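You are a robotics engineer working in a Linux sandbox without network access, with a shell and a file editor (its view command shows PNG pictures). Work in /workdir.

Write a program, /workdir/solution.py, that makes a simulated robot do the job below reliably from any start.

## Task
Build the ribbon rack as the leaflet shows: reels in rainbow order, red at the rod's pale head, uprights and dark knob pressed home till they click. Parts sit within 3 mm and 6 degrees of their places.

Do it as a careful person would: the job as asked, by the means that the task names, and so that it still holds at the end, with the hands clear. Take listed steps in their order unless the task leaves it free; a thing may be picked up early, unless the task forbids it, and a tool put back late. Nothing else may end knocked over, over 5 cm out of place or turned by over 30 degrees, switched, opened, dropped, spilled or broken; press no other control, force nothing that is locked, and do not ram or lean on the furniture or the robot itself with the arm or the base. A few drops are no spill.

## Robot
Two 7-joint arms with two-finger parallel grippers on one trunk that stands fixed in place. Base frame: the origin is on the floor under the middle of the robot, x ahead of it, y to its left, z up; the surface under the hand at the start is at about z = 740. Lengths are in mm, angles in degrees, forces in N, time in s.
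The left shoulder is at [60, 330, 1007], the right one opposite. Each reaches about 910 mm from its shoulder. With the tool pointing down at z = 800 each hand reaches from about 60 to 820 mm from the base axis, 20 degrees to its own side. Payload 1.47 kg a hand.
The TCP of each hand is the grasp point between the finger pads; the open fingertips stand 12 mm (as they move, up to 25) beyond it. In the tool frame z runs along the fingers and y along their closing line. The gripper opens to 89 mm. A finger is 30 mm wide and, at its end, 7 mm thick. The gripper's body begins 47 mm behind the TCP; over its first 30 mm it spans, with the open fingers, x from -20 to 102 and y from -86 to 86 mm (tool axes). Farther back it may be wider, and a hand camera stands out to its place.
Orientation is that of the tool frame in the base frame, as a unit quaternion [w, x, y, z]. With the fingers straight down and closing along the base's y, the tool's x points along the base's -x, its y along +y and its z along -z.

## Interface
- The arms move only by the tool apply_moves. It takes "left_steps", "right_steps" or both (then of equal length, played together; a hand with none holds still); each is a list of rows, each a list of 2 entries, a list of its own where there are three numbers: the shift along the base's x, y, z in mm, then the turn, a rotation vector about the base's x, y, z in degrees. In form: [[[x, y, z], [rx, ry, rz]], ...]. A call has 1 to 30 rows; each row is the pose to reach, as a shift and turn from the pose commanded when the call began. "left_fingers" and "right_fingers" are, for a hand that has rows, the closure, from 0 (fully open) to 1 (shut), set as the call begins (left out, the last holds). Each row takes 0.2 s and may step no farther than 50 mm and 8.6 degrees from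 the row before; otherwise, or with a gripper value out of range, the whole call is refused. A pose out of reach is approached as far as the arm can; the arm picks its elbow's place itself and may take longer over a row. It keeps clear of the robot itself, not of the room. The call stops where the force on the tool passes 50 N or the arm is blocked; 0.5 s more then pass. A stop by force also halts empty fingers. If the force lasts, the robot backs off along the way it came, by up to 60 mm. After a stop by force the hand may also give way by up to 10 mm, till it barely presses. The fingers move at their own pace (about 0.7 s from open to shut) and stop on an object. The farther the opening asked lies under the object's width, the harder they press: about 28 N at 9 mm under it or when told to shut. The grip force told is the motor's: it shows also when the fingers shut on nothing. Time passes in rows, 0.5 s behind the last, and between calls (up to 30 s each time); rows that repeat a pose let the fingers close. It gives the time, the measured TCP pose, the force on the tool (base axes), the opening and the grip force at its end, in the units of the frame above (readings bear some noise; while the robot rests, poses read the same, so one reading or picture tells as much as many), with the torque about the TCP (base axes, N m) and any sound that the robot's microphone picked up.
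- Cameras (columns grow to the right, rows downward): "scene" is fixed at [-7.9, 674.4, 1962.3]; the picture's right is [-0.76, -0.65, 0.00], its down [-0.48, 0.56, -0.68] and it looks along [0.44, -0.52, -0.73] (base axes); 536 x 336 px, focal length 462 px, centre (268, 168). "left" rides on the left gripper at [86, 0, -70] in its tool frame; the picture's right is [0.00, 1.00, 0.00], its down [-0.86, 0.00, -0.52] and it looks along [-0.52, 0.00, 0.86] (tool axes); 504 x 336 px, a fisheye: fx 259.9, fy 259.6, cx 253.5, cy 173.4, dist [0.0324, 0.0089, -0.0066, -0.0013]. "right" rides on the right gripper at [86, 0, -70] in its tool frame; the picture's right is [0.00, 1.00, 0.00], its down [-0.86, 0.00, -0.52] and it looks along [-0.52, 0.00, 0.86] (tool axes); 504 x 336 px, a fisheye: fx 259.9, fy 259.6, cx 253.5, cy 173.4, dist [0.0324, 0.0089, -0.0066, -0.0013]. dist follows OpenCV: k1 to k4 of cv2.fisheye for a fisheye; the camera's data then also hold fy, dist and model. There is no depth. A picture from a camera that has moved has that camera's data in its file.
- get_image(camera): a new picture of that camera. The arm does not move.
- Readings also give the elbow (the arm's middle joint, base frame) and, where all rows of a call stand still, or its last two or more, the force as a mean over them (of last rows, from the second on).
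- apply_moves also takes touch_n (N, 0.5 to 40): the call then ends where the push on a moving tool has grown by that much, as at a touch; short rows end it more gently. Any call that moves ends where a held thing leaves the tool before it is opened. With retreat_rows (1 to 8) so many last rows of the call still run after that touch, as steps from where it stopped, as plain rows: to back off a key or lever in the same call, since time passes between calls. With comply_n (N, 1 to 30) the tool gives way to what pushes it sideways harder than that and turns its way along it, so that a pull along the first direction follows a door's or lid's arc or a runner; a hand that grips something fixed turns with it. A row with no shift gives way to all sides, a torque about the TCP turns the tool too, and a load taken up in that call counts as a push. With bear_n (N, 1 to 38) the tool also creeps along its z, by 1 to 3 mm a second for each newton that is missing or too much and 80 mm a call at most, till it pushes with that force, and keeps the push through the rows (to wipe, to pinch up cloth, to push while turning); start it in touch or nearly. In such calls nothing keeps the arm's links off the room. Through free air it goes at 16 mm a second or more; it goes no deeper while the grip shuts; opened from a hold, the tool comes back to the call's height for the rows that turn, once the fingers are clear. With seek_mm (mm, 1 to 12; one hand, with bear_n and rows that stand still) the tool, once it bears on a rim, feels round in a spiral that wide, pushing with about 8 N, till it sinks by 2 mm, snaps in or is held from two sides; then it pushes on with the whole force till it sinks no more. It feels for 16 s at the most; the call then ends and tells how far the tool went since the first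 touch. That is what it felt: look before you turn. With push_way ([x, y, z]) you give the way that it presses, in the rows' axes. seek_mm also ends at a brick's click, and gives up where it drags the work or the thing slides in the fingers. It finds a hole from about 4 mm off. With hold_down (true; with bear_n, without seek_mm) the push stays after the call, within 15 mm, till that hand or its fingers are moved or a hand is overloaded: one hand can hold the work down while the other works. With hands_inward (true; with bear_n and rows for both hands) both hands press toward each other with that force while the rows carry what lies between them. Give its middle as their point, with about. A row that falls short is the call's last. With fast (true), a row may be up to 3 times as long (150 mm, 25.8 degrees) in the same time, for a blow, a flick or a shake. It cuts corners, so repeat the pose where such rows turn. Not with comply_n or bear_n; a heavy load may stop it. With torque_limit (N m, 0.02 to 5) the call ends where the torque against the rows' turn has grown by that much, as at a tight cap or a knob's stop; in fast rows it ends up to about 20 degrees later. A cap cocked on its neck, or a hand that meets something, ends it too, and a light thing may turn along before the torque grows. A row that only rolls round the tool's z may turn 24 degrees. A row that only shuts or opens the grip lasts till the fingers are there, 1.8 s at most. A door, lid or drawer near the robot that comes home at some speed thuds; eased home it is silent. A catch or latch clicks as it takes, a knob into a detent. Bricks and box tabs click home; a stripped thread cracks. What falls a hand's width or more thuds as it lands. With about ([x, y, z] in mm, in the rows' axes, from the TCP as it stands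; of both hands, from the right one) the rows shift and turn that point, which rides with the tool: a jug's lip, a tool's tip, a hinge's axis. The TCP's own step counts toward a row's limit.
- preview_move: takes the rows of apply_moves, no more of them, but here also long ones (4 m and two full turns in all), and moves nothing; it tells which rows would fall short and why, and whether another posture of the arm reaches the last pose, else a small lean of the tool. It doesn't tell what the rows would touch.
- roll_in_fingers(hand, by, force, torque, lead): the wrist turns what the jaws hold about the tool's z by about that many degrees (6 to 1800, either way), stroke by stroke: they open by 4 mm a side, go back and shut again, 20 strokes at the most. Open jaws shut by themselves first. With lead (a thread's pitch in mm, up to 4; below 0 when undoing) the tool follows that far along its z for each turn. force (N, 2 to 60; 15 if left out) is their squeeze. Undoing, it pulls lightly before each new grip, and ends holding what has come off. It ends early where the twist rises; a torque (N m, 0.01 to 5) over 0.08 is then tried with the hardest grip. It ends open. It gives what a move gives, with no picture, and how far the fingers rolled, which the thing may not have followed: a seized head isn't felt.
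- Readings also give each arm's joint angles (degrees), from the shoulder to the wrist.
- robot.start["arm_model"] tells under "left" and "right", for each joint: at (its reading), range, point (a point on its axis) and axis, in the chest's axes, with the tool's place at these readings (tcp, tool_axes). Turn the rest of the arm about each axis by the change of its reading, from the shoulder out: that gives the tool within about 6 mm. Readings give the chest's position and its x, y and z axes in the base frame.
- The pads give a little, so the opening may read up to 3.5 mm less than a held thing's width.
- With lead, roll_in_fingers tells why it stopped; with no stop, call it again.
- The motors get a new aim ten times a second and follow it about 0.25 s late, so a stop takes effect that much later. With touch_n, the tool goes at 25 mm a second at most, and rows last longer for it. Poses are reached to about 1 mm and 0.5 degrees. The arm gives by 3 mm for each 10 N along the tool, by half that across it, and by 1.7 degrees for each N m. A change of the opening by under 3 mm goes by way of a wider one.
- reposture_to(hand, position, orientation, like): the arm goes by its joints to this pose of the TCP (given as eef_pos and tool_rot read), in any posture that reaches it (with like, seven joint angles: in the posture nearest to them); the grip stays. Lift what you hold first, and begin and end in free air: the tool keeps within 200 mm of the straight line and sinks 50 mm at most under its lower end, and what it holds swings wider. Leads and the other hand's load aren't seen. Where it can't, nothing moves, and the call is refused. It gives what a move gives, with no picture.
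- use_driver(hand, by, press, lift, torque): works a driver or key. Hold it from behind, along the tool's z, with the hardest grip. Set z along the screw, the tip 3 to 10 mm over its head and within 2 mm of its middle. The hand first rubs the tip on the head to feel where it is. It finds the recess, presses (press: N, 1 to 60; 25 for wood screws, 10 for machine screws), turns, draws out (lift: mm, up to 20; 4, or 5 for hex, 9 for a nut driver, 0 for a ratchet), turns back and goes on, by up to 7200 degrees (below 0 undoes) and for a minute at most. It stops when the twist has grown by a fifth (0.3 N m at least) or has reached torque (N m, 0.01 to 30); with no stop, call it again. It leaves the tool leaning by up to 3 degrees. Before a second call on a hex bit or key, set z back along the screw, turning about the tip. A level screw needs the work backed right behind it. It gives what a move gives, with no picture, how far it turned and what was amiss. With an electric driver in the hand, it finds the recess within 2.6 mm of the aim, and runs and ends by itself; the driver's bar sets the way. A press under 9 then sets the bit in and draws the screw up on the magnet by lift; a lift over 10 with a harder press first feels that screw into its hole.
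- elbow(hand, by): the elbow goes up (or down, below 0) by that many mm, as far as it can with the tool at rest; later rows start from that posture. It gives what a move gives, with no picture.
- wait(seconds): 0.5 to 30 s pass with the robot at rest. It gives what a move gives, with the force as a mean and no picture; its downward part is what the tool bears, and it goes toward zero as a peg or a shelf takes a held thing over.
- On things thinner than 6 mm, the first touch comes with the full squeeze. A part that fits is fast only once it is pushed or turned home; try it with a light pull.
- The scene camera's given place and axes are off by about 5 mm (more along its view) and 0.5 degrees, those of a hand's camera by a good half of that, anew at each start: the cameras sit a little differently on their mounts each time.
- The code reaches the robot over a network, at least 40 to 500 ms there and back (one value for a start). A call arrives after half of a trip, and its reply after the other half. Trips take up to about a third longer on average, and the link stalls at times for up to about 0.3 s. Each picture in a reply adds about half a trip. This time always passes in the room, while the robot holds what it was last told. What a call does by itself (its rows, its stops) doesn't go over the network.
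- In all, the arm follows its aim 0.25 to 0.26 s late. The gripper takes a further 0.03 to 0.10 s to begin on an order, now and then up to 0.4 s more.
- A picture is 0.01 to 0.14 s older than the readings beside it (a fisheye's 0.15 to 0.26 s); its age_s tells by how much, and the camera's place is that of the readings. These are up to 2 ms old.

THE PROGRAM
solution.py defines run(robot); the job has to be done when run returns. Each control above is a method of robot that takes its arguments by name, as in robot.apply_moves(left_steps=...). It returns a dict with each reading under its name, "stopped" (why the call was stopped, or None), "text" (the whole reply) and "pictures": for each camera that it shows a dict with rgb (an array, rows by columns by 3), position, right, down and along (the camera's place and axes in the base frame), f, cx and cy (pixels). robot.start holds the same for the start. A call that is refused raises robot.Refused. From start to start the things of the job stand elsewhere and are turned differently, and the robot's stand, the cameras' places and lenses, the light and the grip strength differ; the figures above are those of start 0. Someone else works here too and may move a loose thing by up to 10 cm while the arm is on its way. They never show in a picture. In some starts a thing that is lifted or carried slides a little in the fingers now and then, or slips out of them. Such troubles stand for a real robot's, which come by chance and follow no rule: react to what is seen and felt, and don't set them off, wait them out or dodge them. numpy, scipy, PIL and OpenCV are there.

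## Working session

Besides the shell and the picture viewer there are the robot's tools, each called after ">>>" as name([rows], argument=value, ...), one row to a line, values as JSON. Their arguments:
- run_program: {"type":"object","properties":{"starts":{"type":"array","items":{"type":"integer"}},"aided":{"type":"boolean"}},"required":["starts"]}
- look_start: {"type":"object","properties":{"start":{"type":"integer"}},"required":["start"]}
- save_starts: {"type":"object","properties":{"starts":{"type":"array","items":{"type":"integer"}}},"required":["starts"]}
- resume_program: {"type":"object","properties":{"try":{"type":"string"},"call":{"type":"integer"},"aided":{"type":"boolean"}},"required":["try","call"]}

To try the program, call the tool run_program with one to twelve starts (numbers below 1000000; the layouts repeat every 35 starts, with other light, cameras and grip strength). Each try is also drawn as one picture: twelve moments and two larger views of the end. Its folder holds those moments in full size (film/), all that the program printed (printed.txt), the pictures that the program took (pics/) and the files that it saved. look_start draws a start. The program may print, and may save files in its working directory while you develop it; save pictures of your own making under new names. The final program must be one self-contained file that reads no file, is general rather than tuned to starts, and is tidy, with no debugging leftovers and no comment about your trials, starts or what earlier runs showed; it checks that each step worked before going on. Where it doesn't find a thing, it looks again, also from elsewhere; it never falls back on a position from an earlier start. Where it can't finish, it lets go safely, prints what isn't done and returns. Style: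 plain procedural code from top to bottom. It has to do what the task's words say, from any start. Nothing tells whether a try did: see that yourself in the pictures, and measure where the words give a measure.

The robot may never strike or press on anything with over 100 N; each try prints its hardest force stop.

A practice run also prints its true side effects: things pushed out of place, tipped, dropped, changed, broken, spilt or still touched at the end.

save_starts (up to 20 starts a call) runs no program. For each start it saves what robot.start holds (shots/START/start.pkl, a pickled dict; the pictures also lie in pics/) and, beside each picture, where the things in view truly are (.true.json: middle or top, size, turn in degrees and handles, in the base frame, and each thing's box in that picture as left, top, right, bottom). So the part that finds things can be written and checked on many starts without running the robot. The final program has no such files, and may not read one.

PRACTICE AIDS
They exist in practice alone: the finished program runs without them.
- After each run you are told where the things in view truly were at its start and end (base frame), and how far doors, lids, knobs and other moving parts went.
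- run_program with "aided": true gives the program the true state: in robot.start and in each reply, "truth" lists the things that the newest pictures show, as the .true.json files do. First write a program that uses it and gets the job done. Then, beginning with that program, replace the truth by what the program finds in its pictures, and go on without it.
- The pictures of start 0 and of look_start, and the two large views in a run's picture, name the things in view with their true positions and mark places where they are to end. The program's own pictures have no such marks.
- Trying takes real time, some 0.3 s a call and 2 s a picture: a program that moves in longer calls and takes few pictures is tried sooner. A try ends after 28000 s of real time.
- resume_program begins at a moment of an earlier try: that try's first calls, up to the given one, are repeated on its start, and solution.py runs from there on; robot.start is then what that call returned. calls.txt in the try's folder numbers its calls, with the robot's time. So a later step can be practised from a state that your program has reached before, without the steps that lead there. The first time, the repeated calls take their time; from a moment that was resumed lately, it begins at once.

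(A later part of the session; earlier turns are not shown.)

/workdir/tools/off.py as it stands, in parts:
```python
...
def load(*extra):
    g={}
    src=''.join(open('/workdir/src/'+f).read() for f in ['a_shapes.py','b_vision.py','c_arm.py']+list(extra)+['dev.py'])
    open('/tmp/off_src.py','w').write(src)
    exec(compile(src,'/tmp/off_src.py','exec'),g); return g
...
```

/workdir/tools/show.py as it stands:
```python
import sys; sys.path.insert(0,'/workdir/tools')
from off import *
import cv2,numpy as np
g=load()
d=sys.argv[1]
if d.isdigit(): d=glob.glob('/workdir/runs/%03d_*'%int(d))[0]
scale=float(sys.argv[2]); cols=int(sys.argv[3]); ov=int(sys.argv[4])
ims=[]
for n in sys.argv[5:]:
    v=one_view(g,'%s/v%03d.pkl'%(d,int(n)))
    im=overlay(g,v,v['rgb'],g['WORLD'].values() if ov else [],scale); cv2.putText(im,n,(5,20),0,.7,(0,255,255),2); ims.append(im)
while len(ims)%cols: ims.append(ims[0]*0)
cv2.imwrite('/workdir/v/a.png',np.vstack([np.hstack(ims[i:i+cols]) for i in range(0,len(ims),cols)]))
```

View /workdir/v/a.png

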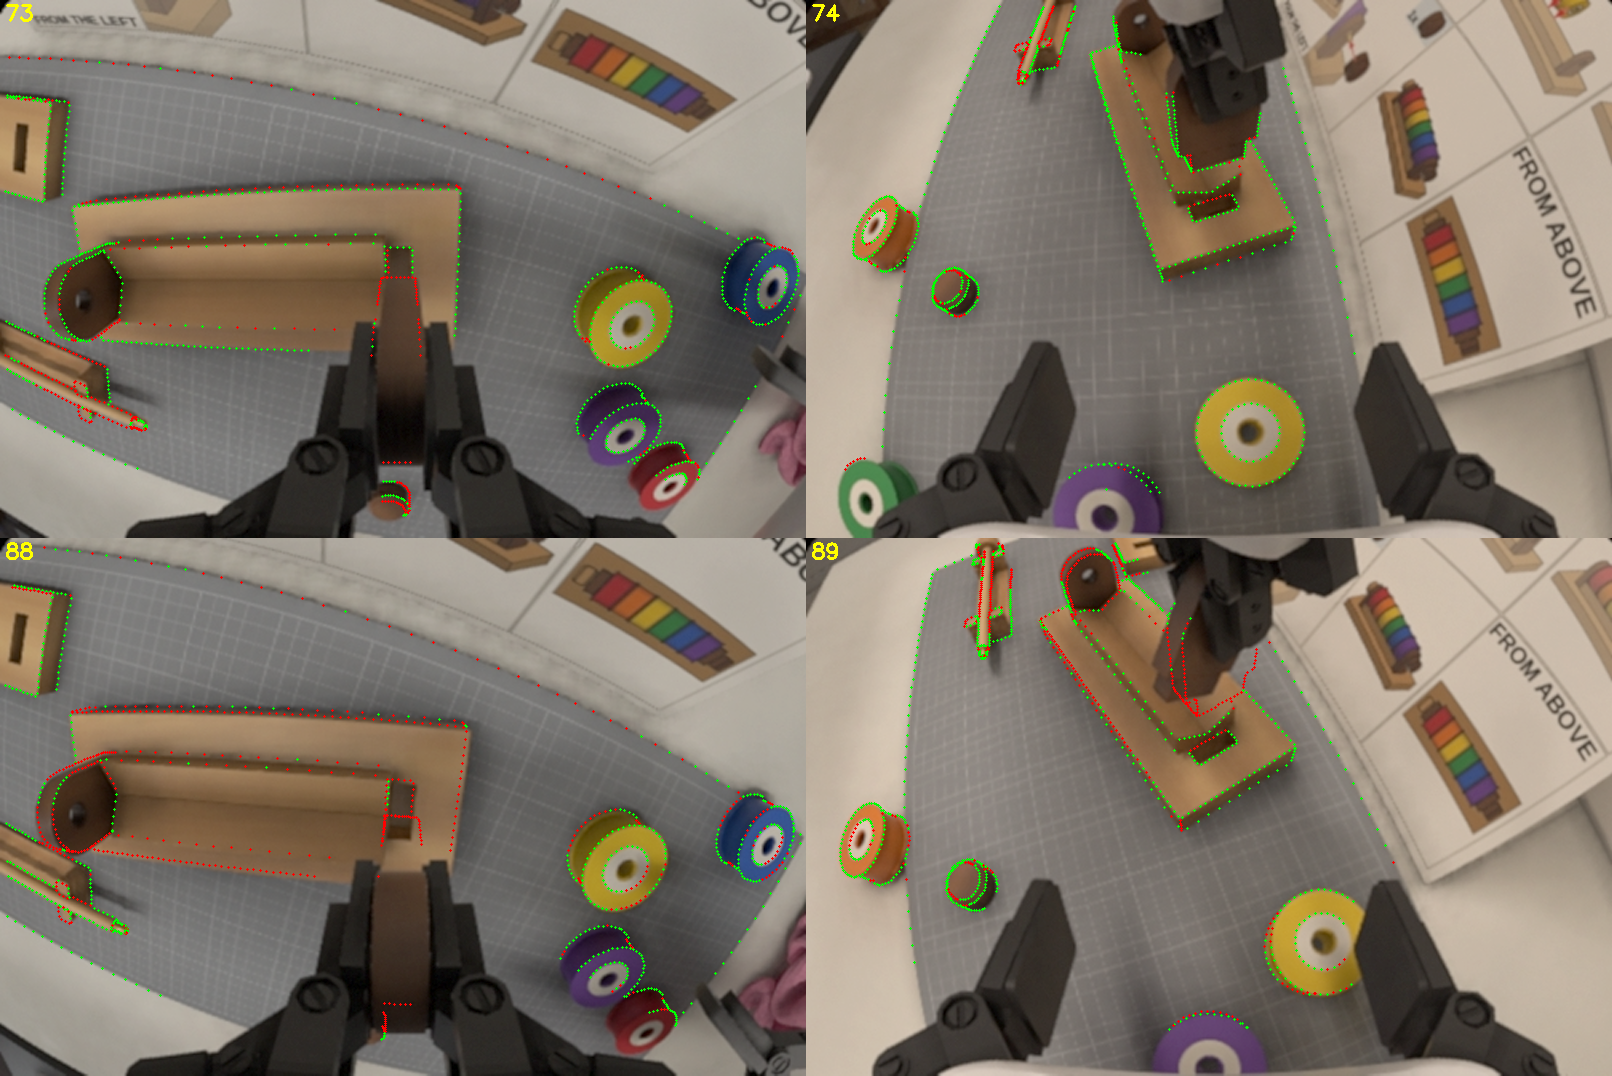

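```bash
cd /workdir; F='grep -vE "fit (holder|cradle|red|orange|yellow|green|blue|purple|knob) "'; echo == 0; sed -n '/saved s02/,/saved s04/p' runs/016_start0/log.txt | grep -vE "fit (holder|cradle|orange|yellow|green|blue|purple|knob) " | cut -c1-220; echo == 2;  sed -n '/saved s09/,$p' runs/016_start2/log.txt | grep -vE "fit (holder|cradle|knob) "| cut -c1-220 | head -120
```

```text
== 0
[54] == saved s02
[54] plan upright 1 25.6 left 12
[60] fit upright 1 q 0.77 1 by [-0.61 -0.56  0.37] [ 0.02 -0.02  0.04]
[64] closed F[ 0.4  0.2 -0.9] T[0.   0.01 0.01] gap 12.0 [0.44 0.26 0.84]
[65] TROUBLE upright 1 the left hand cannot reach where it has to go
[69] fit base q 0.82 1 by [0.05 0.03 0.42] [-0.04 -0.04  0.12]
[69] fit red q 0.88 1 by [ 0.45  0.47 -0.35] [-0.03 -0.02 -0.  ]
[69] fit rod q 0.74 1 by [-1.44 -0.28 -0.75] [-0.01  0.   -0.03]
[75] fit base q 0.87 1 by [ 0.42  0.33 -0.72] [ 0.   -0.   -0.27]
[75] fit upright 1 q 0.80 1 by [0.3  0.67 0.85] [0.24 0.04 0.04]
[83]    <83 apply_moves the left tool went since the first touch: [0.4, 0.2, -12.8] | heard: snap | stopped in row 4 (left hand): it sank and bears again, or is held from two sides; the commanded pose is now the measured
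[83] press 16 upright 1 [-84.39  -0.95  60.5 ] rot[ 0.1 -0.3  0.1] F[ 1.1  0.3 -0.3] T[0.01 0.01 0.  ] gap 12.0
[88] fit base q 0.85 1 by [ 0.27 -0.26 -0.17] [-0.    0.    0.16]
[88] fit upright 1 q 0.76 1 by [-0.02  0.1   0.07] [ 1.25 -0.51  0.1 ]
[88] upright 1 [-84.9    0.02  60.07] rot[-0.5 -1.2  0.1]
[88] == saved s03
[88] plan red 9.6 right 56
[89]    <89 apply_moves left hand out of reach, approached as far as the arm can: row 1 (row 1: the arm is stretched; short by 8.0 mm and 0.0 degrees) || 
[95] fit red q 0.00 1 by [-0.7   2.08 -0.22] [-0. -0. -0.]
[95] TROUBLE red the red is not where it was
[103] fit base q 0.84 1 by [-0.25 -0.11  0.65] [-0.02 -0.15  0.21]
[103] fit red q 0.00 1 by [ 0.    0.66 -0.32] [-0.  0. -0.]
[103] found again red [ 634.7 -313.1  762.3] x[0.021, -0.05, -0.999] z[1.0, 0.001, 0.021]
[103] fit rod q 0.74 1 by [-0.13 -0.   -0.64] [ 0.04 -0.    0.12]
[103] plan red 10.5 right 56
[107] fit red q 0.91 1 by [-0.23 -0.45 -0.77] [ 0.01  0.   -0.  ]
[111] closed F[ 0.  -0.9  2.5] T[0.   0.07 0.01] gap 56.2 [-0.28 -0.2   1.57]
[117] fit base q 0.74 1 by [-0.33 -0.23  0.6 ] [ 0.   -0.   -0.18]
[117] fit red q 0.88 1 by [-0.98  0.8   0.09] [-2.04 -0.01 -2.48]
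[117] reels [] []
[120] press 8 red [14.95  0.02 58.4 ] rot[-0.4 -0.4  0.1] F[-4.   0.3  7.8] T[ 0.03  0.06 -0.01] gap 56.2
[124] fit red q 0.77 1 by [0.47 0.1  0.08] [-0.13  0.   -0.04]
[124] == saved s04
== 2
[286] == saved s09
[286] plan rod 7.6 left 10
[290] fit rod q 0.74 1 by [-0.17  0.48 -0.95] [ 0.02  0.   -0.  ]
[294] closed F[0.9 0.7 0.5] T[-0.01  0.02  0.02] gap 10.0 [0.14 0.61 0.14]
[302] fit base q 0.87 1 by [-0.15 -0.54  0.56] [-0.    0.    0.05]
[302] fit rod q 0.72 1 by [-1.22 -1.64  2.77] [-0.17 -0.03 -0.42]
[306] fit base q 0.89 1 by [-0.   -0.05 -0.16] [ 0.   -0.   -0.03]
[306] fit rod q 0.74 1 by [ 0.12  0.03 -1.18] [-0.47 -0.07  0.11]
[309] press 4 rod [263.67   0.2   60.18] rot[0.2 0.1 0.1] F[-0.3 -0.2 -0.4] T[-0.08  0.01 -0.05] gap 10.0
[312] fit base q 0.85 1 by [-0.06 -0.07  0.35] [-0.    0.    0.02]
[312] fit rod q 0.77 1 by [-0.34  1.66  1.01] [ 0.25  0.04 -0.12]
[313] TROUBLE rod the rod did not go into the upright's hole
[324] fit base q 0.84 1 by [ 0.21  0.07 -0.32] [-0.    0.    0.06]
[324] fit rod q 0.73 1 by [-0.46 -1.64  0.59] [0.02 0.   0.17]
[328] fit base q 0.87 1 by [-0.01 -0.08  0.11] [ 0.   -0.   -0.07]
[328] fit rod q 0.74 1 by [ 0.39 -0.19 -0.7 ] [-0.49 -0.07 -0.08]
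[334] press 4 rod [272.13  -0.37  60.68] rot[-0.1  0.2  0. ] F[-1.1  3.5  2. ] T[-0.17 -0.03 -0.14] gap 10.0
[337] fit base q 0.86 1 by [ 0.19 -0.47  0.03] [-0.  0.  0.]
[337] fit rod q 0.76 1 by [ 0.14  2.43 -0.45] [ 0.14  0.02 -0.21]
[338] TROUBLE rod the rod did not go into the upright's hole
[342] press 8 rod [292.79  84.41  27.1 ] rot[-0.1 -0.4 -8.9] F[-1.4  0.1  6.5] T[-0.01 -0.01 -0.11] gap 10.0
[352] fit rod q 0.72 1 by [-0.12 -1.13 -0.89] [0.09 0.   0.06]
[352] plan rod 7.3 left 10
[356] fit rod q 0.70 1 by [-0.71  0.66 -1.7 ] [ 0.01  0.   -0.01]
[359] closed F[ 0.  -0.4  0.4] T[0.   0.01 0.02] gap 10.1 [ 0.13 -0.19  1.16]
[365] fit base q 0.83 1 by [ 0.25 -0.    0.26] [ 0.   -0.   -0.02]
[365] fit rod q 0.72 1 by [-0.97 -1.88  2.43] [-0.5  -0.08 -0.21]
[369] fit base q 0.85 1 by [ 0.01  0.07 -0.19] [ 0.   -0.   -0.09]
[369] fit rod q 0.73 1 by [-0.15 -0.26 -0.34] [-0.25 -0.04  0.04]
[372] press 4 rod [248.42  -0.08  59.16] rot[ 0.1  0.5 -0.1] F[ 0.  -0.9  0.1] T[-0.05 -0.01 -0.06] gap 10.1
[375] fit base q 0.81 1 by [-0.04  0.15  0.09] [-0.    0.    0.08]
[375] fit rod q 0.73 1 by [-0.    1.97 -0.36] [-0.39 -0.06 -0.13]
[376]    <376 apply_moves stopped in row 2 (left hand): the force on the tool changed by as much as was asked; the commanded pose now lies on the row's line, as far along as the tool got || 
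[377]    <377 apply_moves stopped in row 1 (left hand): the force on the tool changed by as much as was asked; the commanded pose now lies on the row's line, as far along as the tool got || 
[378]    <378 apply_moves stopped in row 2 (left hand): the force on the tool changed by as much as was asked; the commanded pose now lies on the row's line, as far along as the tool got || 
[378] rod [177.57  -0.34  60.64] rot[-0.  -0.1  0.2] F[ 0.1 -1.3  0.3] T[ 0.   -0.04  0.06] gap 10.1
[380] == saved s10
[385] fit base q 0.89 1 by [ 1.07 -1.07  0.04] [ 0.   -0.   -0.42]
[385] fit rod q 0.71 5 by [-0.45  1.6   0.08] [ 0.05  0.01 -0.26]
[385] rod [179.21  -0.12  60.71] rot[-0.  -0.1 -0. ]
[392] fit base q 0.85 1 by [-0.17  0.11  0.58] [ 0.   -0.   -0.01]
[392] fit rod q 0.60 5 by [-0.36  0.18 -0.05] [-0.01 -0.    0.01]
[392] rod [92.33  0.33 59.4 ] rot[0. 0. 0.]
[393] == saved s11
[393] plan knob 9.6 right 30
[402] closed F[-0.3  1.   0.6] T[-0.04  0.01  0.05] gap 29.9 [0.2  0.04 0.53]
[409] fit base q 0.92 1 by [ 0.29 -0.01 -1.31] [ 0.   -0.   -0.08]
[418]    <418 apply_moves the right tool went since the first touch: [0.4, 7.4, 0.8] | heard: snap | stopped in row 4 (right hand): it sank and bears again, or is held from two sides; the commanded pose is now the measur
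[418] press 14 knob [-97.18  -1.14  59.91] rot[0.1 1.6 0.9] F[ 0.3 -0.5 -0.1] T[-0.06  0.01 -0.04] gap 29.9
[423] == saved s12
[432] fit base q 0.87 1 by [-0.    4.04  1.28] [ 0.   -0.   -0.12]
[432] fit purple q 0.71 4 by [-0.05 -0.14 -0.08] [0.03 0.   0.04]
[432] fit blue q 0.80 1 by [ 0.27 -2.37 -0.03] [ 0.01  0.   -0.02]
[432] fit green q 0.83 1 by [ 0.67 -4.6  -0.01] [ 0.    0.   -0.01]
[432] fit yellow q 0.88 1 by [ 0.84 -5.96 -0.02] [0.01 0.   0.  ]
[432] fit orange q 0.90 1 by [ 0.87 -6.12 -0.01] [ 0.04  0.01 -0.  ]
[432] fit red q 0.80 1 by [ 0.84 -5.9   0.  ] [0.05 0.01 0.01]
[432] reels [ 58.86  33.67   8.59 -15.57 -40.54 -65.43] []
[438] slid -3.0716489402774876 4.5 [ 0.07 -0.05 -0.42] F[ 1.  -0.1  0. ] T[0.02 0.   0.02] gap 54.9
[443] fit base q 0.87 1 by [ 0.04  0.05 -0.14] [ 0.   -0.   -0.03]
[443] fit purple q 0.70 4 by [ 0.02 -0.08  0.01] [0.06 0.01 0.02]
[443] fit blue q 0.75 1 by [-0.03  0.18 -0.01] [ 0.  0. -0.]
[443] fit green q 0.83 3 by [-0.74  4.98  0.  ] [-0.03 -0.    0.  ]
[443] fit yellow q 0.74 1 by [-0.41  2.75 -0.  ] [-0.02 -0.    0.01]
[443] fit orange q 0.62 4 by [-0.38  2.59 -0.01] [-0. -0.  0.]
[443] fit red q 0.59 4 by [-0.31  2.22 -0.  ] [0. 0. 0.]
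[443] reels [ 61.02  36.24  11.36 -10.52 -40.3  -65.42] []
[447] slid -52.91728812078047 1.0 [ 0.26  0.49 -0.1 ] F[ 2.8 -1.   2. ] T[ 0.   -0.06 -0.04] gap 54.6
[452] fit base q 0.86 1 by [-0.26  1.05  0.2 ] [ 0.   -0.   -0.09]
[452] fit purple q 0.58 4 by [-0.22  1.74  0.01] [-0.01 -0.    0.01]
[452] fit blue q 0.40 4 by [ 0.01 -0.05  0.  ] [-0. -0.  0.]
[452] fit green q 0.72 4 by [-0.22  1.57 -0.02] [ 0.01  0.   -0.  ]
[452] fit yellow q 0.37 4 by [ 0.02 -0.13  0.  ] [-0. -0.  0.]
[452] fit orange q 0.44 4 by [ 0.35 -2.44  0.02] [-0.   -0.    0.01]
[452] fit red q 0.48 4 by [ 0.34 -2.48  0.01] [-0. -0. -0.]
[452] reels [ 60.76  36.08  11.31  -8.89 -40.13 -63.39] ['blue', 'yellow', 'orange', 'red']
[452] TROUBLE base not all reels can be made out on the rod
[466] fit base q 0.30 1 by [ 1.07 -0.43  0.01] [ 0.   -0.   -0.49]
[466] TROUBLE base the base is not where it was
[480] fit base q 0.00 1 by [ 2.1  -1.02  0.02] [ 0.   -0.01 -1.12]
[480] TROUBLE base the base is not where it was
[494] fit base q 0.13 1 by [ 0.01 -0.02  0.  ] [-0. -0. -0.]
[494] TROUBLE base the base is not where it was
[508] fit base q 0.29 1 by [-2.35 -1.42 -0.01] [ 0.01 -0.02 -3.89]
[508] TROUBLE base the base is not where it was
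[511] END 791.2 cpu 86
```

```bash
cd /workdir; for s in 0 3 5 9 10; do echo == $s;  sed -n '/saved s09/,/saved s10/p' runs/016_start$s/log.txt | grep -vE "fit (holder|cradle|knob|base) |plan|closed"| sed 's/; the commanded pose.*//; s/apply_moves stopped in//;s/the force on the tool changed by as much as was asked/touch/' | cut -c1-160; done; echo; sed -n '/saved s00/,/saved s01/p' runs/016_start9/log.txt | grep -vE "fit (holder|cradle|red|orange|yellow|green|blue|purple|knob) "| cut -c1-200
```

```text
== 0
[247] == saved s09
[251] fit rod q 0.69 1 by [-0.61  1.23 -1.45] [ 0.01  0.   -0.06]
[262] fit rod q 0.77 1 by [-1.51 -1.97  2.85] [-0.31  0.    0.1 ]
[266] fit rod q 0.69 2 by [ 0.18 -0.21 -2.38] [-1.11 -0.    0.01]
[274] press 4 rod [238.     0.46  58.96] rot[ 0.1 -0.   0.1] F[ 0.3 -0.1 -0.8] T[0.02 0.   0.01] gap 10.0
[277] fit rod q 0.68 1 by [ 0.48 -0.    0.65] [-0.74 -0.   -0.46]
[278]    <278  row 3 (left hand): touch
[279] rod [172.18  -0.28  60.18] rot[-0.1  0.2 -0.3] F[-1.   1.6  2.2] T[-0.08  0.   -0.07] gap 10.0
[281] == saved s10
== 3
[244] == saved s09
[248] fit rod q 0.67 1 by [-1.68 -0.21 -2.14] [ 0.   -0.    0.07]
[259] fit rod q 0.77 1 by [-0.11  0.01  0.07] [-0.2   0.   -0.23]
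[263] fit rod q 0.70 1 by [ 0.06 -0.18 -1.78] [-0.59  0.    0.24]
[267] press 4 rod [243.18  -0.44  59.52] rot[ 0.   0.4 -0. ] F[ 0.5 -0.2 -1.2] T[ 0.02  0.   -0.01] gap 10.1
[270] fit rod q 0.69 1 by [0.19 0.01 0.7 ] [-0.04 -0.   -0.25]
[271]    <271  row 3 (left hand): touch
[272] rod [171.    -0.53  60.01] rot[-0.2 -0.4 -0.2] F[-0.6  0.3  0.1] T[ 0.04  0.   -0.02] gap 10.1
[274] == saved s10
== 5
[270] == saved s09
[274] fit rod q 0.73 1 by [-1.19 -0.16 -1.07] [0.01 0.   0.03]
[285] fit rod q 0.75 1 by [-0.69 -1.48  1.89] [-0.3 -0.   0.1]
[289] fit rod q 0.68 2 by [ 0.14 -0.58  1.25] [ 0.06  0.   -0.18]
[292] press 4 rod [254.43   0.41  59.49] rot[-0.1  0.  -0.1] F[0.3 0.1 0.4] T[-0.02  0.02  0.03] gap 9.9
[295] fit rod q 0.73 1 by [ 0.27 -0.01 -1.09] [-0.56 -0.    0.04]
[296]    <296  row 2 (left hand): touch
[297]    <297  row 2 (left hand): touch
[298]    <298  row 1 (left hand): touch
[299] TROUBLE rod the rod sticks in the reels
[310] fit rod q 0.64 21 by [-0.05  0.53 -0.52] [-0.51  0.    0.09]
[314] fit rod q 0.69 1 by [ 0.11 -0.52  0.07] [-0.31  0.   -0.07]
[317] press 4 rod [273.8   -0.89  59.8 ] rot[-0.3 -0.1 -0.2] F[-1.6  4.2  0.6] T[-0.15 -0.01 -0.12] gap 9.9
[320] fit rod q 0.71 1 by [-0.01  0.    0.09] [ 0.14  0.   -0.05]
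[321] TROUBLE rod the rod did not go into the upright's hole
[326] press 8 rod [304.3   89.89  25.25] rot[-0.4  0.  -0.3] F[-0.2 -0.5  6.9] T[-0.02  0.   -0.05] gap 9.9
[336] fit rod q 0.68 1 by [-0.44  0.93 -0.57] [ 0.04 -0.    0.16]
[340] fit rod q 0.74 1 by [-0.82  1.52 -1.44] [ 0.02 -0.    0.04]
[350] fit rod q 0.74 1 by [-1.04 -2.11  2.78] [0.07 0.   0.15]
[354] fit rod q 0.73 1 by [ 0.27 -0.16 -0.22] [-0.34 -0.    0.  ]
[357] press 4 rod [257.74   0.24  60.32] rot[-0.2 -0.1 -0.1] F[-0.1  0.9  0.2] T[-0.02  0.01  0.  ] gap 10.1
[360] fit rod q 0.69 1 by [ 0.54  0.   -0.71] [-0.46 -0.   -0.11]
[361] rod [170.46  -1.64  62.15] rot[ 0.4 -0.1 -0.2] F[-0.6  1.4 -1.8] T[ 0.16 -0.02 -0.02] gap 10.1
[363] == saved s10
== 9
[253] == saved s09
[257] fit rod q 0.68 1 by [-0.35  0.86 -0.61] [ 0.02  0.   -0.03]
[268] fit rod q 0.79 1 by [-0.85 -1.48  2.03] [-0.08 -0.   -0.1 ]
[272] fit rod q 0.75 1 by [ 0.26 -0.54 -0.92] [-0.41 -0.01 -0.02]
[275] press 4 rod [252.52  -0.79  58.6 ] rot[-0.1  0.2 -0.4] F[-0.4  2.1  1.3] T[-0.09 -0.03 -0.06] gap 10.2
[278] fit rod q 0.76 1 by [-0.52 -0.01  1.08] [-0.15 -0.    0.12]
[279]    <279  row 3 (left hand): touch
[280]    <280  row 1 (left hand): touch
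[281]    <281  row 1 (left hand): touch
[281] rod [176.5   -0.33  60.13] rot[-0.1 -0.1  0.1] F[-0.3 -1.4  1.3] T[-0.01  0.02 -0.03] gap 10.2
[283] == saved s10
== 10
[249] == saved s09
[253] fit rod q 0.70 1 by [-1.82  0.13 -2.04] [ 0.03 -0.    0.02]
[264] fit rod q 0.74 1 by [-0.41 -0.74  2.48] [-0.15  0.   -0.04]
[268] fit rod q 0.71 1 by [-0.15  0.08 -2.08] [-0.63 -0.   -0.03]
[271] press 4 rod [248.88   0.74  59.61] rot[-0.1  0.1  0.1] F[ 0.3  0.2 -0.5] T[-0.02 -0.01 -0.06] gap 9.9
[274] fit rod q 0.74 1 by [0.08 0.   0.59] [-0.47 -0.   -0.07]
[275] rod [170.39   1.76  59.76] rot[-0.   0.1 -0.3] F[ 0.2  0.1 -0.8] T[ 0.02 -0.03  0.01] gap 9.9
[277] == saved s10

[31] == saved s00
[31] site 11.70869962034983 [683.5  71.9 748.7] x[-0.005, 1.0, 0.0] z[0.0, -0.0, 1.0]
[31] plan base 9.8 right 44
[35] fit base q 0.91 1 by [-0.17 -0.44  0.17] [-0.03  0.06 -0.01]
[39] closed F[-1.9  0.4  0.5] T[-0.12  0.05 -0.18] gap 44.0 [0.02 0.18 0.87]
[43]    <43 apply_moves stopped in row 1 (right hand): the held thing left the tool; the commanded pose is now the measured one || 
[43] press 8 base [0. 0. 0.] rot[0. 0. 0.] F[0.  0.8 0. ] T[ 0.01 -0.01  0.04] gap 29.9
[43] TROUBLE base the base left the fingers
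[51] found again base [684.5  73.  748.1] x[-0.013, 1.0, 0.0] z[-0.0, 0.0, 1.0]
[51] fit upright 1 q 0.75 1 by [ 0.15 -0.16  0.04] [ 0.02  0.01 -0.  ]
[51] fit upright 2 q 0.65 1 by [ 0.08  0.02 -0.21] [ 0.06 -0.02  0.07]
[51] fit rod q 0.71 1 by [-1.12 -0.95 -0.31] [0.03 0.   0.02]
[51] == saved s01
```

```bash
cd /workdir; for s in 0 3 5 9 10; do echo == $s;  sed -n '/saved s11/,$p' runs/016_start$s/log.txt | grep -E "reels|slid|press|since|upright . \[|knob \[|rod \[|fit base"| sed 's/; the commanded pose.*//; s/apply_moves stopped in//;s/the force on the tool changed by as much as was asked/touch/' | cut -c1-140; done;  python3 tools/show.py runs/016_start2 1.3 2 1 442 443 451 452 465 466
```

```text
== 0
[310] fit base q 0.77 1 by [-0.33  0.42 -0.9 ] [ 0.   -0.   -0.32]
[318]    <318 apply_moves the right tool went since the first touch: [1.1, 9.4, 0.6] | heard: snap | stopped in row 4 (right hand): it sank 
[318] press 14 knob [-94.57  -1.81  59.56] rot[ 0.2  2.  -0.9] F[ 0.2 -0.9  0.4] T[-0.01  0.    0.05] gap 30.0
[332] fit base q 0.85 1 by [2.23 4.53 0.03] [-0.    0.    0.35]
[332] reels [ 60.04  35.29  10.03 -15.28 -39.61 -64.38] []
[338] slid -2.780748974773921 3.5 [ 0.49 -0.2   0.4 ] F[-0.1  0.2  0.4] T[ 0.   -0.03  0.03] gap 55.8
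[343] fit base q 0.82 1 by [-0.16 -0.14 -0.15] [-0.  0.  0.]
[343] reels [ 64.12  39.29  14.08 -11.54 -39.38 -64.23] []
[351] fit base q 0.80 1 by [-0.21 -0.01  0.  ] [ 0.   -0.   -0.07]
[351] rod [92.94 -0.14 59.48] rot[ 0.  0. -0.]
[351] reels [ 64.43  39.77  13.38 -11.65 -38.82 -65.02] []
[351] upright 1 [-84.96   0.04  59.87] rot[-0.3 -0.7  0.2]
[351] upright 2 [84.72  0.01 59.91] rot[ 0.  -0.1 -0.4]
[351] knob [-101.27   -0.05   59.34] rot[-0.  -0.3  0.2]
== 3
[304] fit base q 0.86 1 by [-0.06 -0.13 -0.15] [ 0.    0.   -0.02]
[314]    <314 apply_moves the right tool went since the first touch: [0.8, 9.9, 1.0] | heard: snap | stopped in row 4 (right hand): it sank 
[314] press 14 knob [-94.34  -1.32  59.83] rot[-0.3  2.8 -1. ] F[ 1.1 -1.4  0.2] T[ 0.    0.04 -0.01] gap 29.5
[328] fit base q 0.84 1 by [ 1.54  3.4  -0.51] [-0.   -0.    0.04]
[328] reels [ 60.71  35.84  13.72 -14.74 -39.29 -64.16] []
[332] slid -26.793841221970773 1.0 [ 0.3  0.1 -0. ] F[ 0.1 -0.5  0.1] T[0.   0.04 0.04] gap 55.0
[337] fit base q 0.83 1 by [-0.17  0.05  0.12] [ 0.   -0.   -0.01]
[337] reels [ 61.38  36.44  12.58 -13.92 -38.9  -64.53] []
[342] slid 48.944738713082764 3.0 [-0.5  0.4 -0.4] F[-0.3  0.   0.3] T[0.   0.   0.01] gap 55.2
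[347] fit base q 0.84 1 by [ 0.18 -0.17 -0.19] [ 0.   -0.    0.03]
[347] reels [ 63.77  38.92  11.29 -13.74 -38.36 -64.33] []
[355] fit base q 0.84 1 by [-0.07  0.21 -0.1 ] [-0.   -0.   -0.04]
[355] rod [93.42  0.07 59.23] rot[-0.  0. -0.]
[355] reels [ 63.78  39.09  11.18 -13.78 -38.45 -64.06] []
[355] upright 1 [-84.93   0.05  60.14] rot[-0.2 -0.3  0.9]
[355] upright 2 [84.63  0.06 59.96] rot[-0.2  0.3  0.4]
[355] knob [-100.51    0.14   59.52] rot[-0.  -0.1  0.2]
== 5
[390] fit base q 0.88 1 by [ 0.34  0.   -0.26] [-0.   -0.   -0.05]
[400]    <400 apply_moves the right tool went since the first touch: [0.7, 13.5, 0.8] | heard: snap | stopped in row 4 (right hand): it sank
[400] press 14 knob [-96.6   -1.05  59.63] rot[0.5 1.7 1. ] F[-0.3 -0.7  0.2] T[-0.01  0.01  0.  ] gap 29.6
[414] fit base q 0.89 1 by [ 0.66  3.44 -0.06] [ 0.   -0.    0.03]
[414] reels [ 60.97  35.82  11.12 -13.28 -38.36 -63.59] []
[423] slid 23.6217507728922 3.0 [-0.28 -1.3  -0.  ] F[-0.7 -1.   1.6] T[-0.01  0.07  0.02] gap 54.7
[428] fit base q 0.88 1 by [ 0.04  0.09 -0.13] [-0.   -0.    0.01]
[428] reels [ 65.34  37.78  12.28 -13.12 -38.49 -63.57] []
[436] fit base q 0.83 1 by [-0.01 -0.07  0.21] [-0.   -0.    0.07]
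[436] rod [90.21 -0.19 59.39] rot[0. 0. 0.]
[436] reels [ 66.82  41.89  15.54 -13.26 -38.59 -63.93] []
[436] upright 1 [-84.97  -0.03  59.82] rot[-0.1  0.1  0.9]
[436] upright 2 [84.92 -0.15 59.45] rot[-0.1  0.3  0.2]
[436] knob [-100.95    0.16   59.51] rot[-0.  -0.3  0.1]
== 9
[310] fit base q 0.85 1 by [-0.05 -0.63 -1.02] [ 0.   -0.   -0.09]
[317]    <317 apply_moves the right tool went since the first touch: [2.1, 8.5, 0.6] | heard: snap | stopped in row 4 (right hand): it sank 
[317] press 14 knob [-94.85  -2.58  60.11] rot[-0.1  1.5  0. ] F[ 0.1 -0.8 -1. ] T[-0.07  0.02 -0.03] gap 29.3
[331] fit base q 0.88 1 by [1.08 6.1  0.8 ] [-0.    0.    0.39]
[331] reels [ 58.69  33.66   8.92 -15.55 -40.14 -65.39] []
[336] slid -3.048945730448601 4.5 [-0.56 -0.1   0.2 ] F[-0.9  0.1 -0.4] T[-0.05 -0.04 -0.03] gap 54.5
[341] fit base q 0.86 1 by [ 0.14  0.   -0.23] [-0.    0.   -0.01]
[341] reels [ 63.41  35.22  13.51 -14.71 -40.2  -65.33] []
[346] slid -27.69588050754645 1.5 [-0.25 -0.2   0.1 ] F[ 0.3 -0.9 -0.2] T[0.01 0.01 0.  ] gap 55.0
[351] fit base q 0.87 1 by [-0.25  0.13  0.17] [-0.    0.    0.03]
[351] reels [ 64.49  39.64  14.87 -13.05 -38.53 -65.61] []
[356] slid 27.36811389866405 -1.5 [-0.05  0.    0.  ] F[ 0.8  1.4 -0.1] T[ 0.02 -0.03  0.01] gap 55.2
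[361] fit base q 0.89 1 by [ 0.26 -0.1  -0.28] [ 0. -0.  0.]
[361] reels [ 65.86  38.52  13.65 -12.79 -37.87 -65.09] []
[368] fit base q 0.78 1 by [ 0.42  0.13 -0.62] [ 0.    0.   -0.01]
[368] rod [92.52 -0.31 59.59] rot[ 0.   0.1 -0.1]
[368] reels [ 64.85  39.74  13.67 -11.45 -38.17 -65.76] []
[368] upright 1 [-84.35  -0.49  59.02] rot[-0.4 -0.6  0.4]
[368] upright 2 [84.87 -0.08 59.71] rot[-0.1  0.2  0.7]
[368] knob [-101.46    0.23   59.26] rot[ 0.  -0.2  0.1]
== 10
[306] fit base q 0.84 1 by [ 0.4 -0.5  0. ] [ 0.    0.   -0.19]
[313]    <313 apply_moves the right tool went since the first touch: [1.2, 11.5, 0.4] | heard: snap | stopped in row 4 (right hand): it sank
[313] press 14 knob [-93.07  -0.94  59.31] rot[0.5 2.5 0. ] F[-0.4 -0.9  0.4] T[0.   0.01 0.  ] gap 30.2
[327] fit base q 0.89 1 by [ 0.87  4.69 -0.25] [ 0.   -0.    0.01]
[327] reels [ 61.15  35.69  10.87 -13.69 -38.04 -64.21] []
[333] slid 23.37143474664149 3.0 [ 0.38  0.5  -0.1 ] F[ 0.9 -0.2  0.5] T[ 0.02 -0.02  0.04] gap 55.0
[338] fit base q 0.90 1 by [-0.32 -0.03  0.29] [ 0.   -0.    0.02]
[338] reels [ 63.8   38.69  13.84 -12.78 -37.92 -64.04] []
[346] fit base q 0.83 1 by [ 0.42  0.16 -0.05] [-0.   -0.    0.08]
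[346] rod [93.11  0.25 59.29] rot[ 0.  0. -0.]
[346] reels [ 64.56  39.52  14.18 -13.59 -38.68 -64.01] []
[346] upright 1 [-84.87  -0.24  59.79] rot[ 0.3 -0.   0.5]
[346] upright 2 [84.43  0.12 59.91] rot[-0.   0.4 -0.2]
[346] knob [-100.8     0.02   59.35] rot[ 0.  -0.1  0.2]
```

View /workdir/v/a.png

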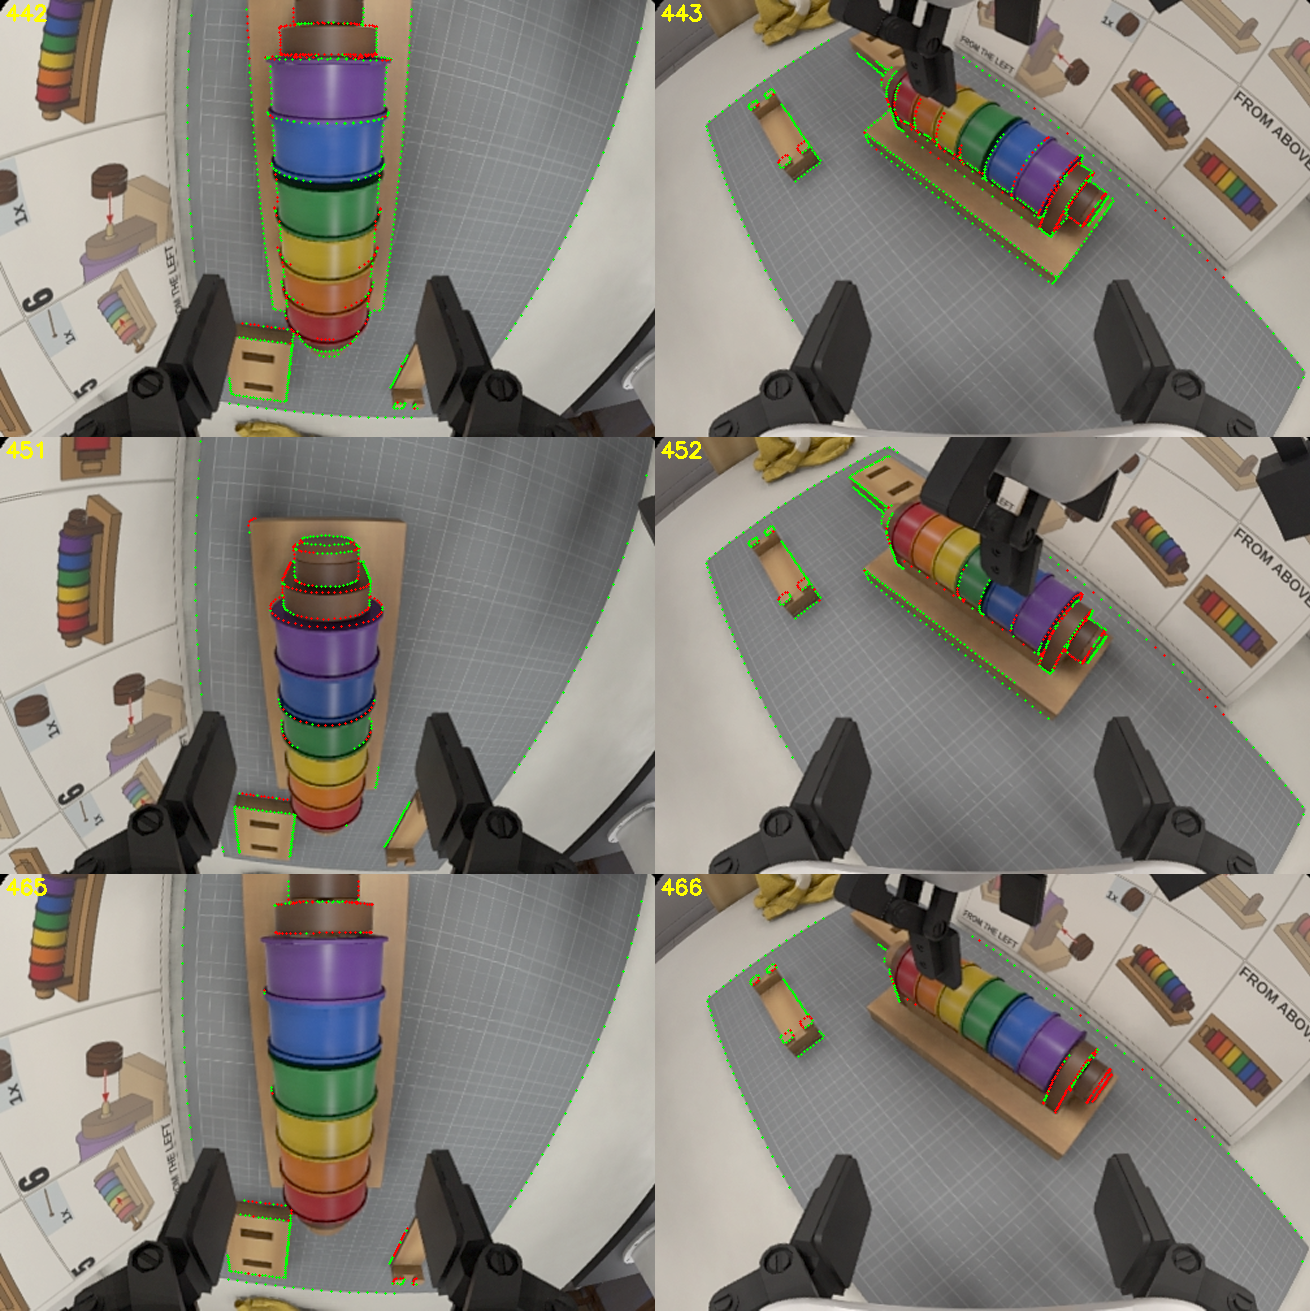

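```bash
cd /workdir; cat tools/off.py; python3 - <<'E'
import pickle,numpy as np
for n in (306,432,452,466):
    d=pickle.load(open('runs/016_start2/v%03d.pkl'%n,'rb')); R=d['state']['world']['base']['T'][:3,:3]; print(n,np.abs(R@R.T-np.eye(3)).max())
d=pickle.load(open('runs/016_start2/v306.pkl','rb'))
for t in d['truth'][:4]: print(t)
E
```

```text
import pickle,glob,sys,os,time
def load(*extra):
    g={}
    src=''.join(open('/workdir/src/'+f).read() for f in ['a_shapes.py','b_vision.py','c_arm.py']+list(extra)+['dev.py'])
    open('/tmp/off_src.py','w').write(src)
    exec(compile(src,'/tmp/off_src.py','exec'),g); return g
class Fake:
    class Refused(Exception): pass
    def __init__(s,n): s.start=pickle.load(open(f'/workdir/shots/{n}/start.pkl','rb'))
def overlay(g,view,rgb,items,scale=3):
    import cv2,numpy as np
    im=cv2.resize(rgb[:,:,::-1],None,fx=scale,fy=scale,interpolation=cv2.INTER_CUBIC); im=(255*(im/255.)**.75).astype(np.uint8)
    for it in items:
        if it['kind'] in('table','walls','leaflet','heap'): continue
        P,_,m,w=g['match_edges'](view,it,g['neighbours'](it),2)
        for u,a,b in zip(g['project'](view,P),m,w):
            cv2.circle(im,tuple(np.round((u+.5)*scale-.5).astype(int).tolist()),1+(scale>3),(0,255,0) if abs(a)<.7 and b>.3 else (0,0,255),-1)
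    return im
def run_views(g,d):
    """views of a run, with the state of the first"""
    out=[]
    for f in sorted(glob.glob(d+'/v*.pkl')):
        p=pickle.load(open(f,'rb'))
        if not out:
            g['dev_load'](p['state']); g['ROBOT']['link']=None; g['ROBOT']['readings']=p['state']['readings']
        v=g['make_view'](p['hand'],p['picture'],p['hands'] if 'hands' in p else [{'T':p['tool'],'solids':g['finger_solids'](p['gap'])+g['hand_solids'](p['gap'])[:3]}]); v['rgb']=p['picture']['rgb']; v['id']=f[-7:-4]; v['p']=p
        out.append(v)
    return out
def one_view(g,f,state=True):
    p=pickle.load(open(f,'rb'))
    if state:
        g['dev_load'](p['state']); g['ROBOT']['link']=None; g['ROBOT']['readings']=p['state']['readings']
    v=g['make_view'](p['hand'],p['picture'],p['hands'] if 'hands' in p else [{'T':p['tool'],'solids':g['finger_solids'](p['gap'])+g['hand_solids'](p['gap'])[:3]}]); v['rgb']=p['picture']['rgb']; v['id']=f[-7:-4]; v['p']=p
    return v
306 1.43140990171986e-08
432 0.0025324876146037845
452 0.022562860710425237
466 0.0661728117589645
{'name': 'ribbon rack base', 'centre': [680.0, 76.0, 769.0], 'size': [230.0, 90.0, 39.0], 'yaw': -81.0, 'tilt': 0, 'foot_top_z': [749.0, 788.0]}
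{'name': 'ribbon rod', 'centre': [649.0, 283.0, 808.0], 'size': [30.0, 30.0, 211.0], 'yaw': 7.0, 'tilt': 90, 'foot_top_z': [789.0, 826.0]}
{'name': 'red ribbon reel', 'centre': [671.0, 140.0, 807.0], 'size': [56.0, 56.0, 25.0], 'yaw': -169.0, 'tilt': 90, 'foot_top_z': [778.0, 837.0]}
{'name': 'orange ribbon reel', 'centre': [675.0, 115.0, 807.0], 'size': [56.0, 56.0, 25.0], 'yaw': -172.0, 'tilt': 90, 'foot_top_z': [772.0, 843.0]}
```

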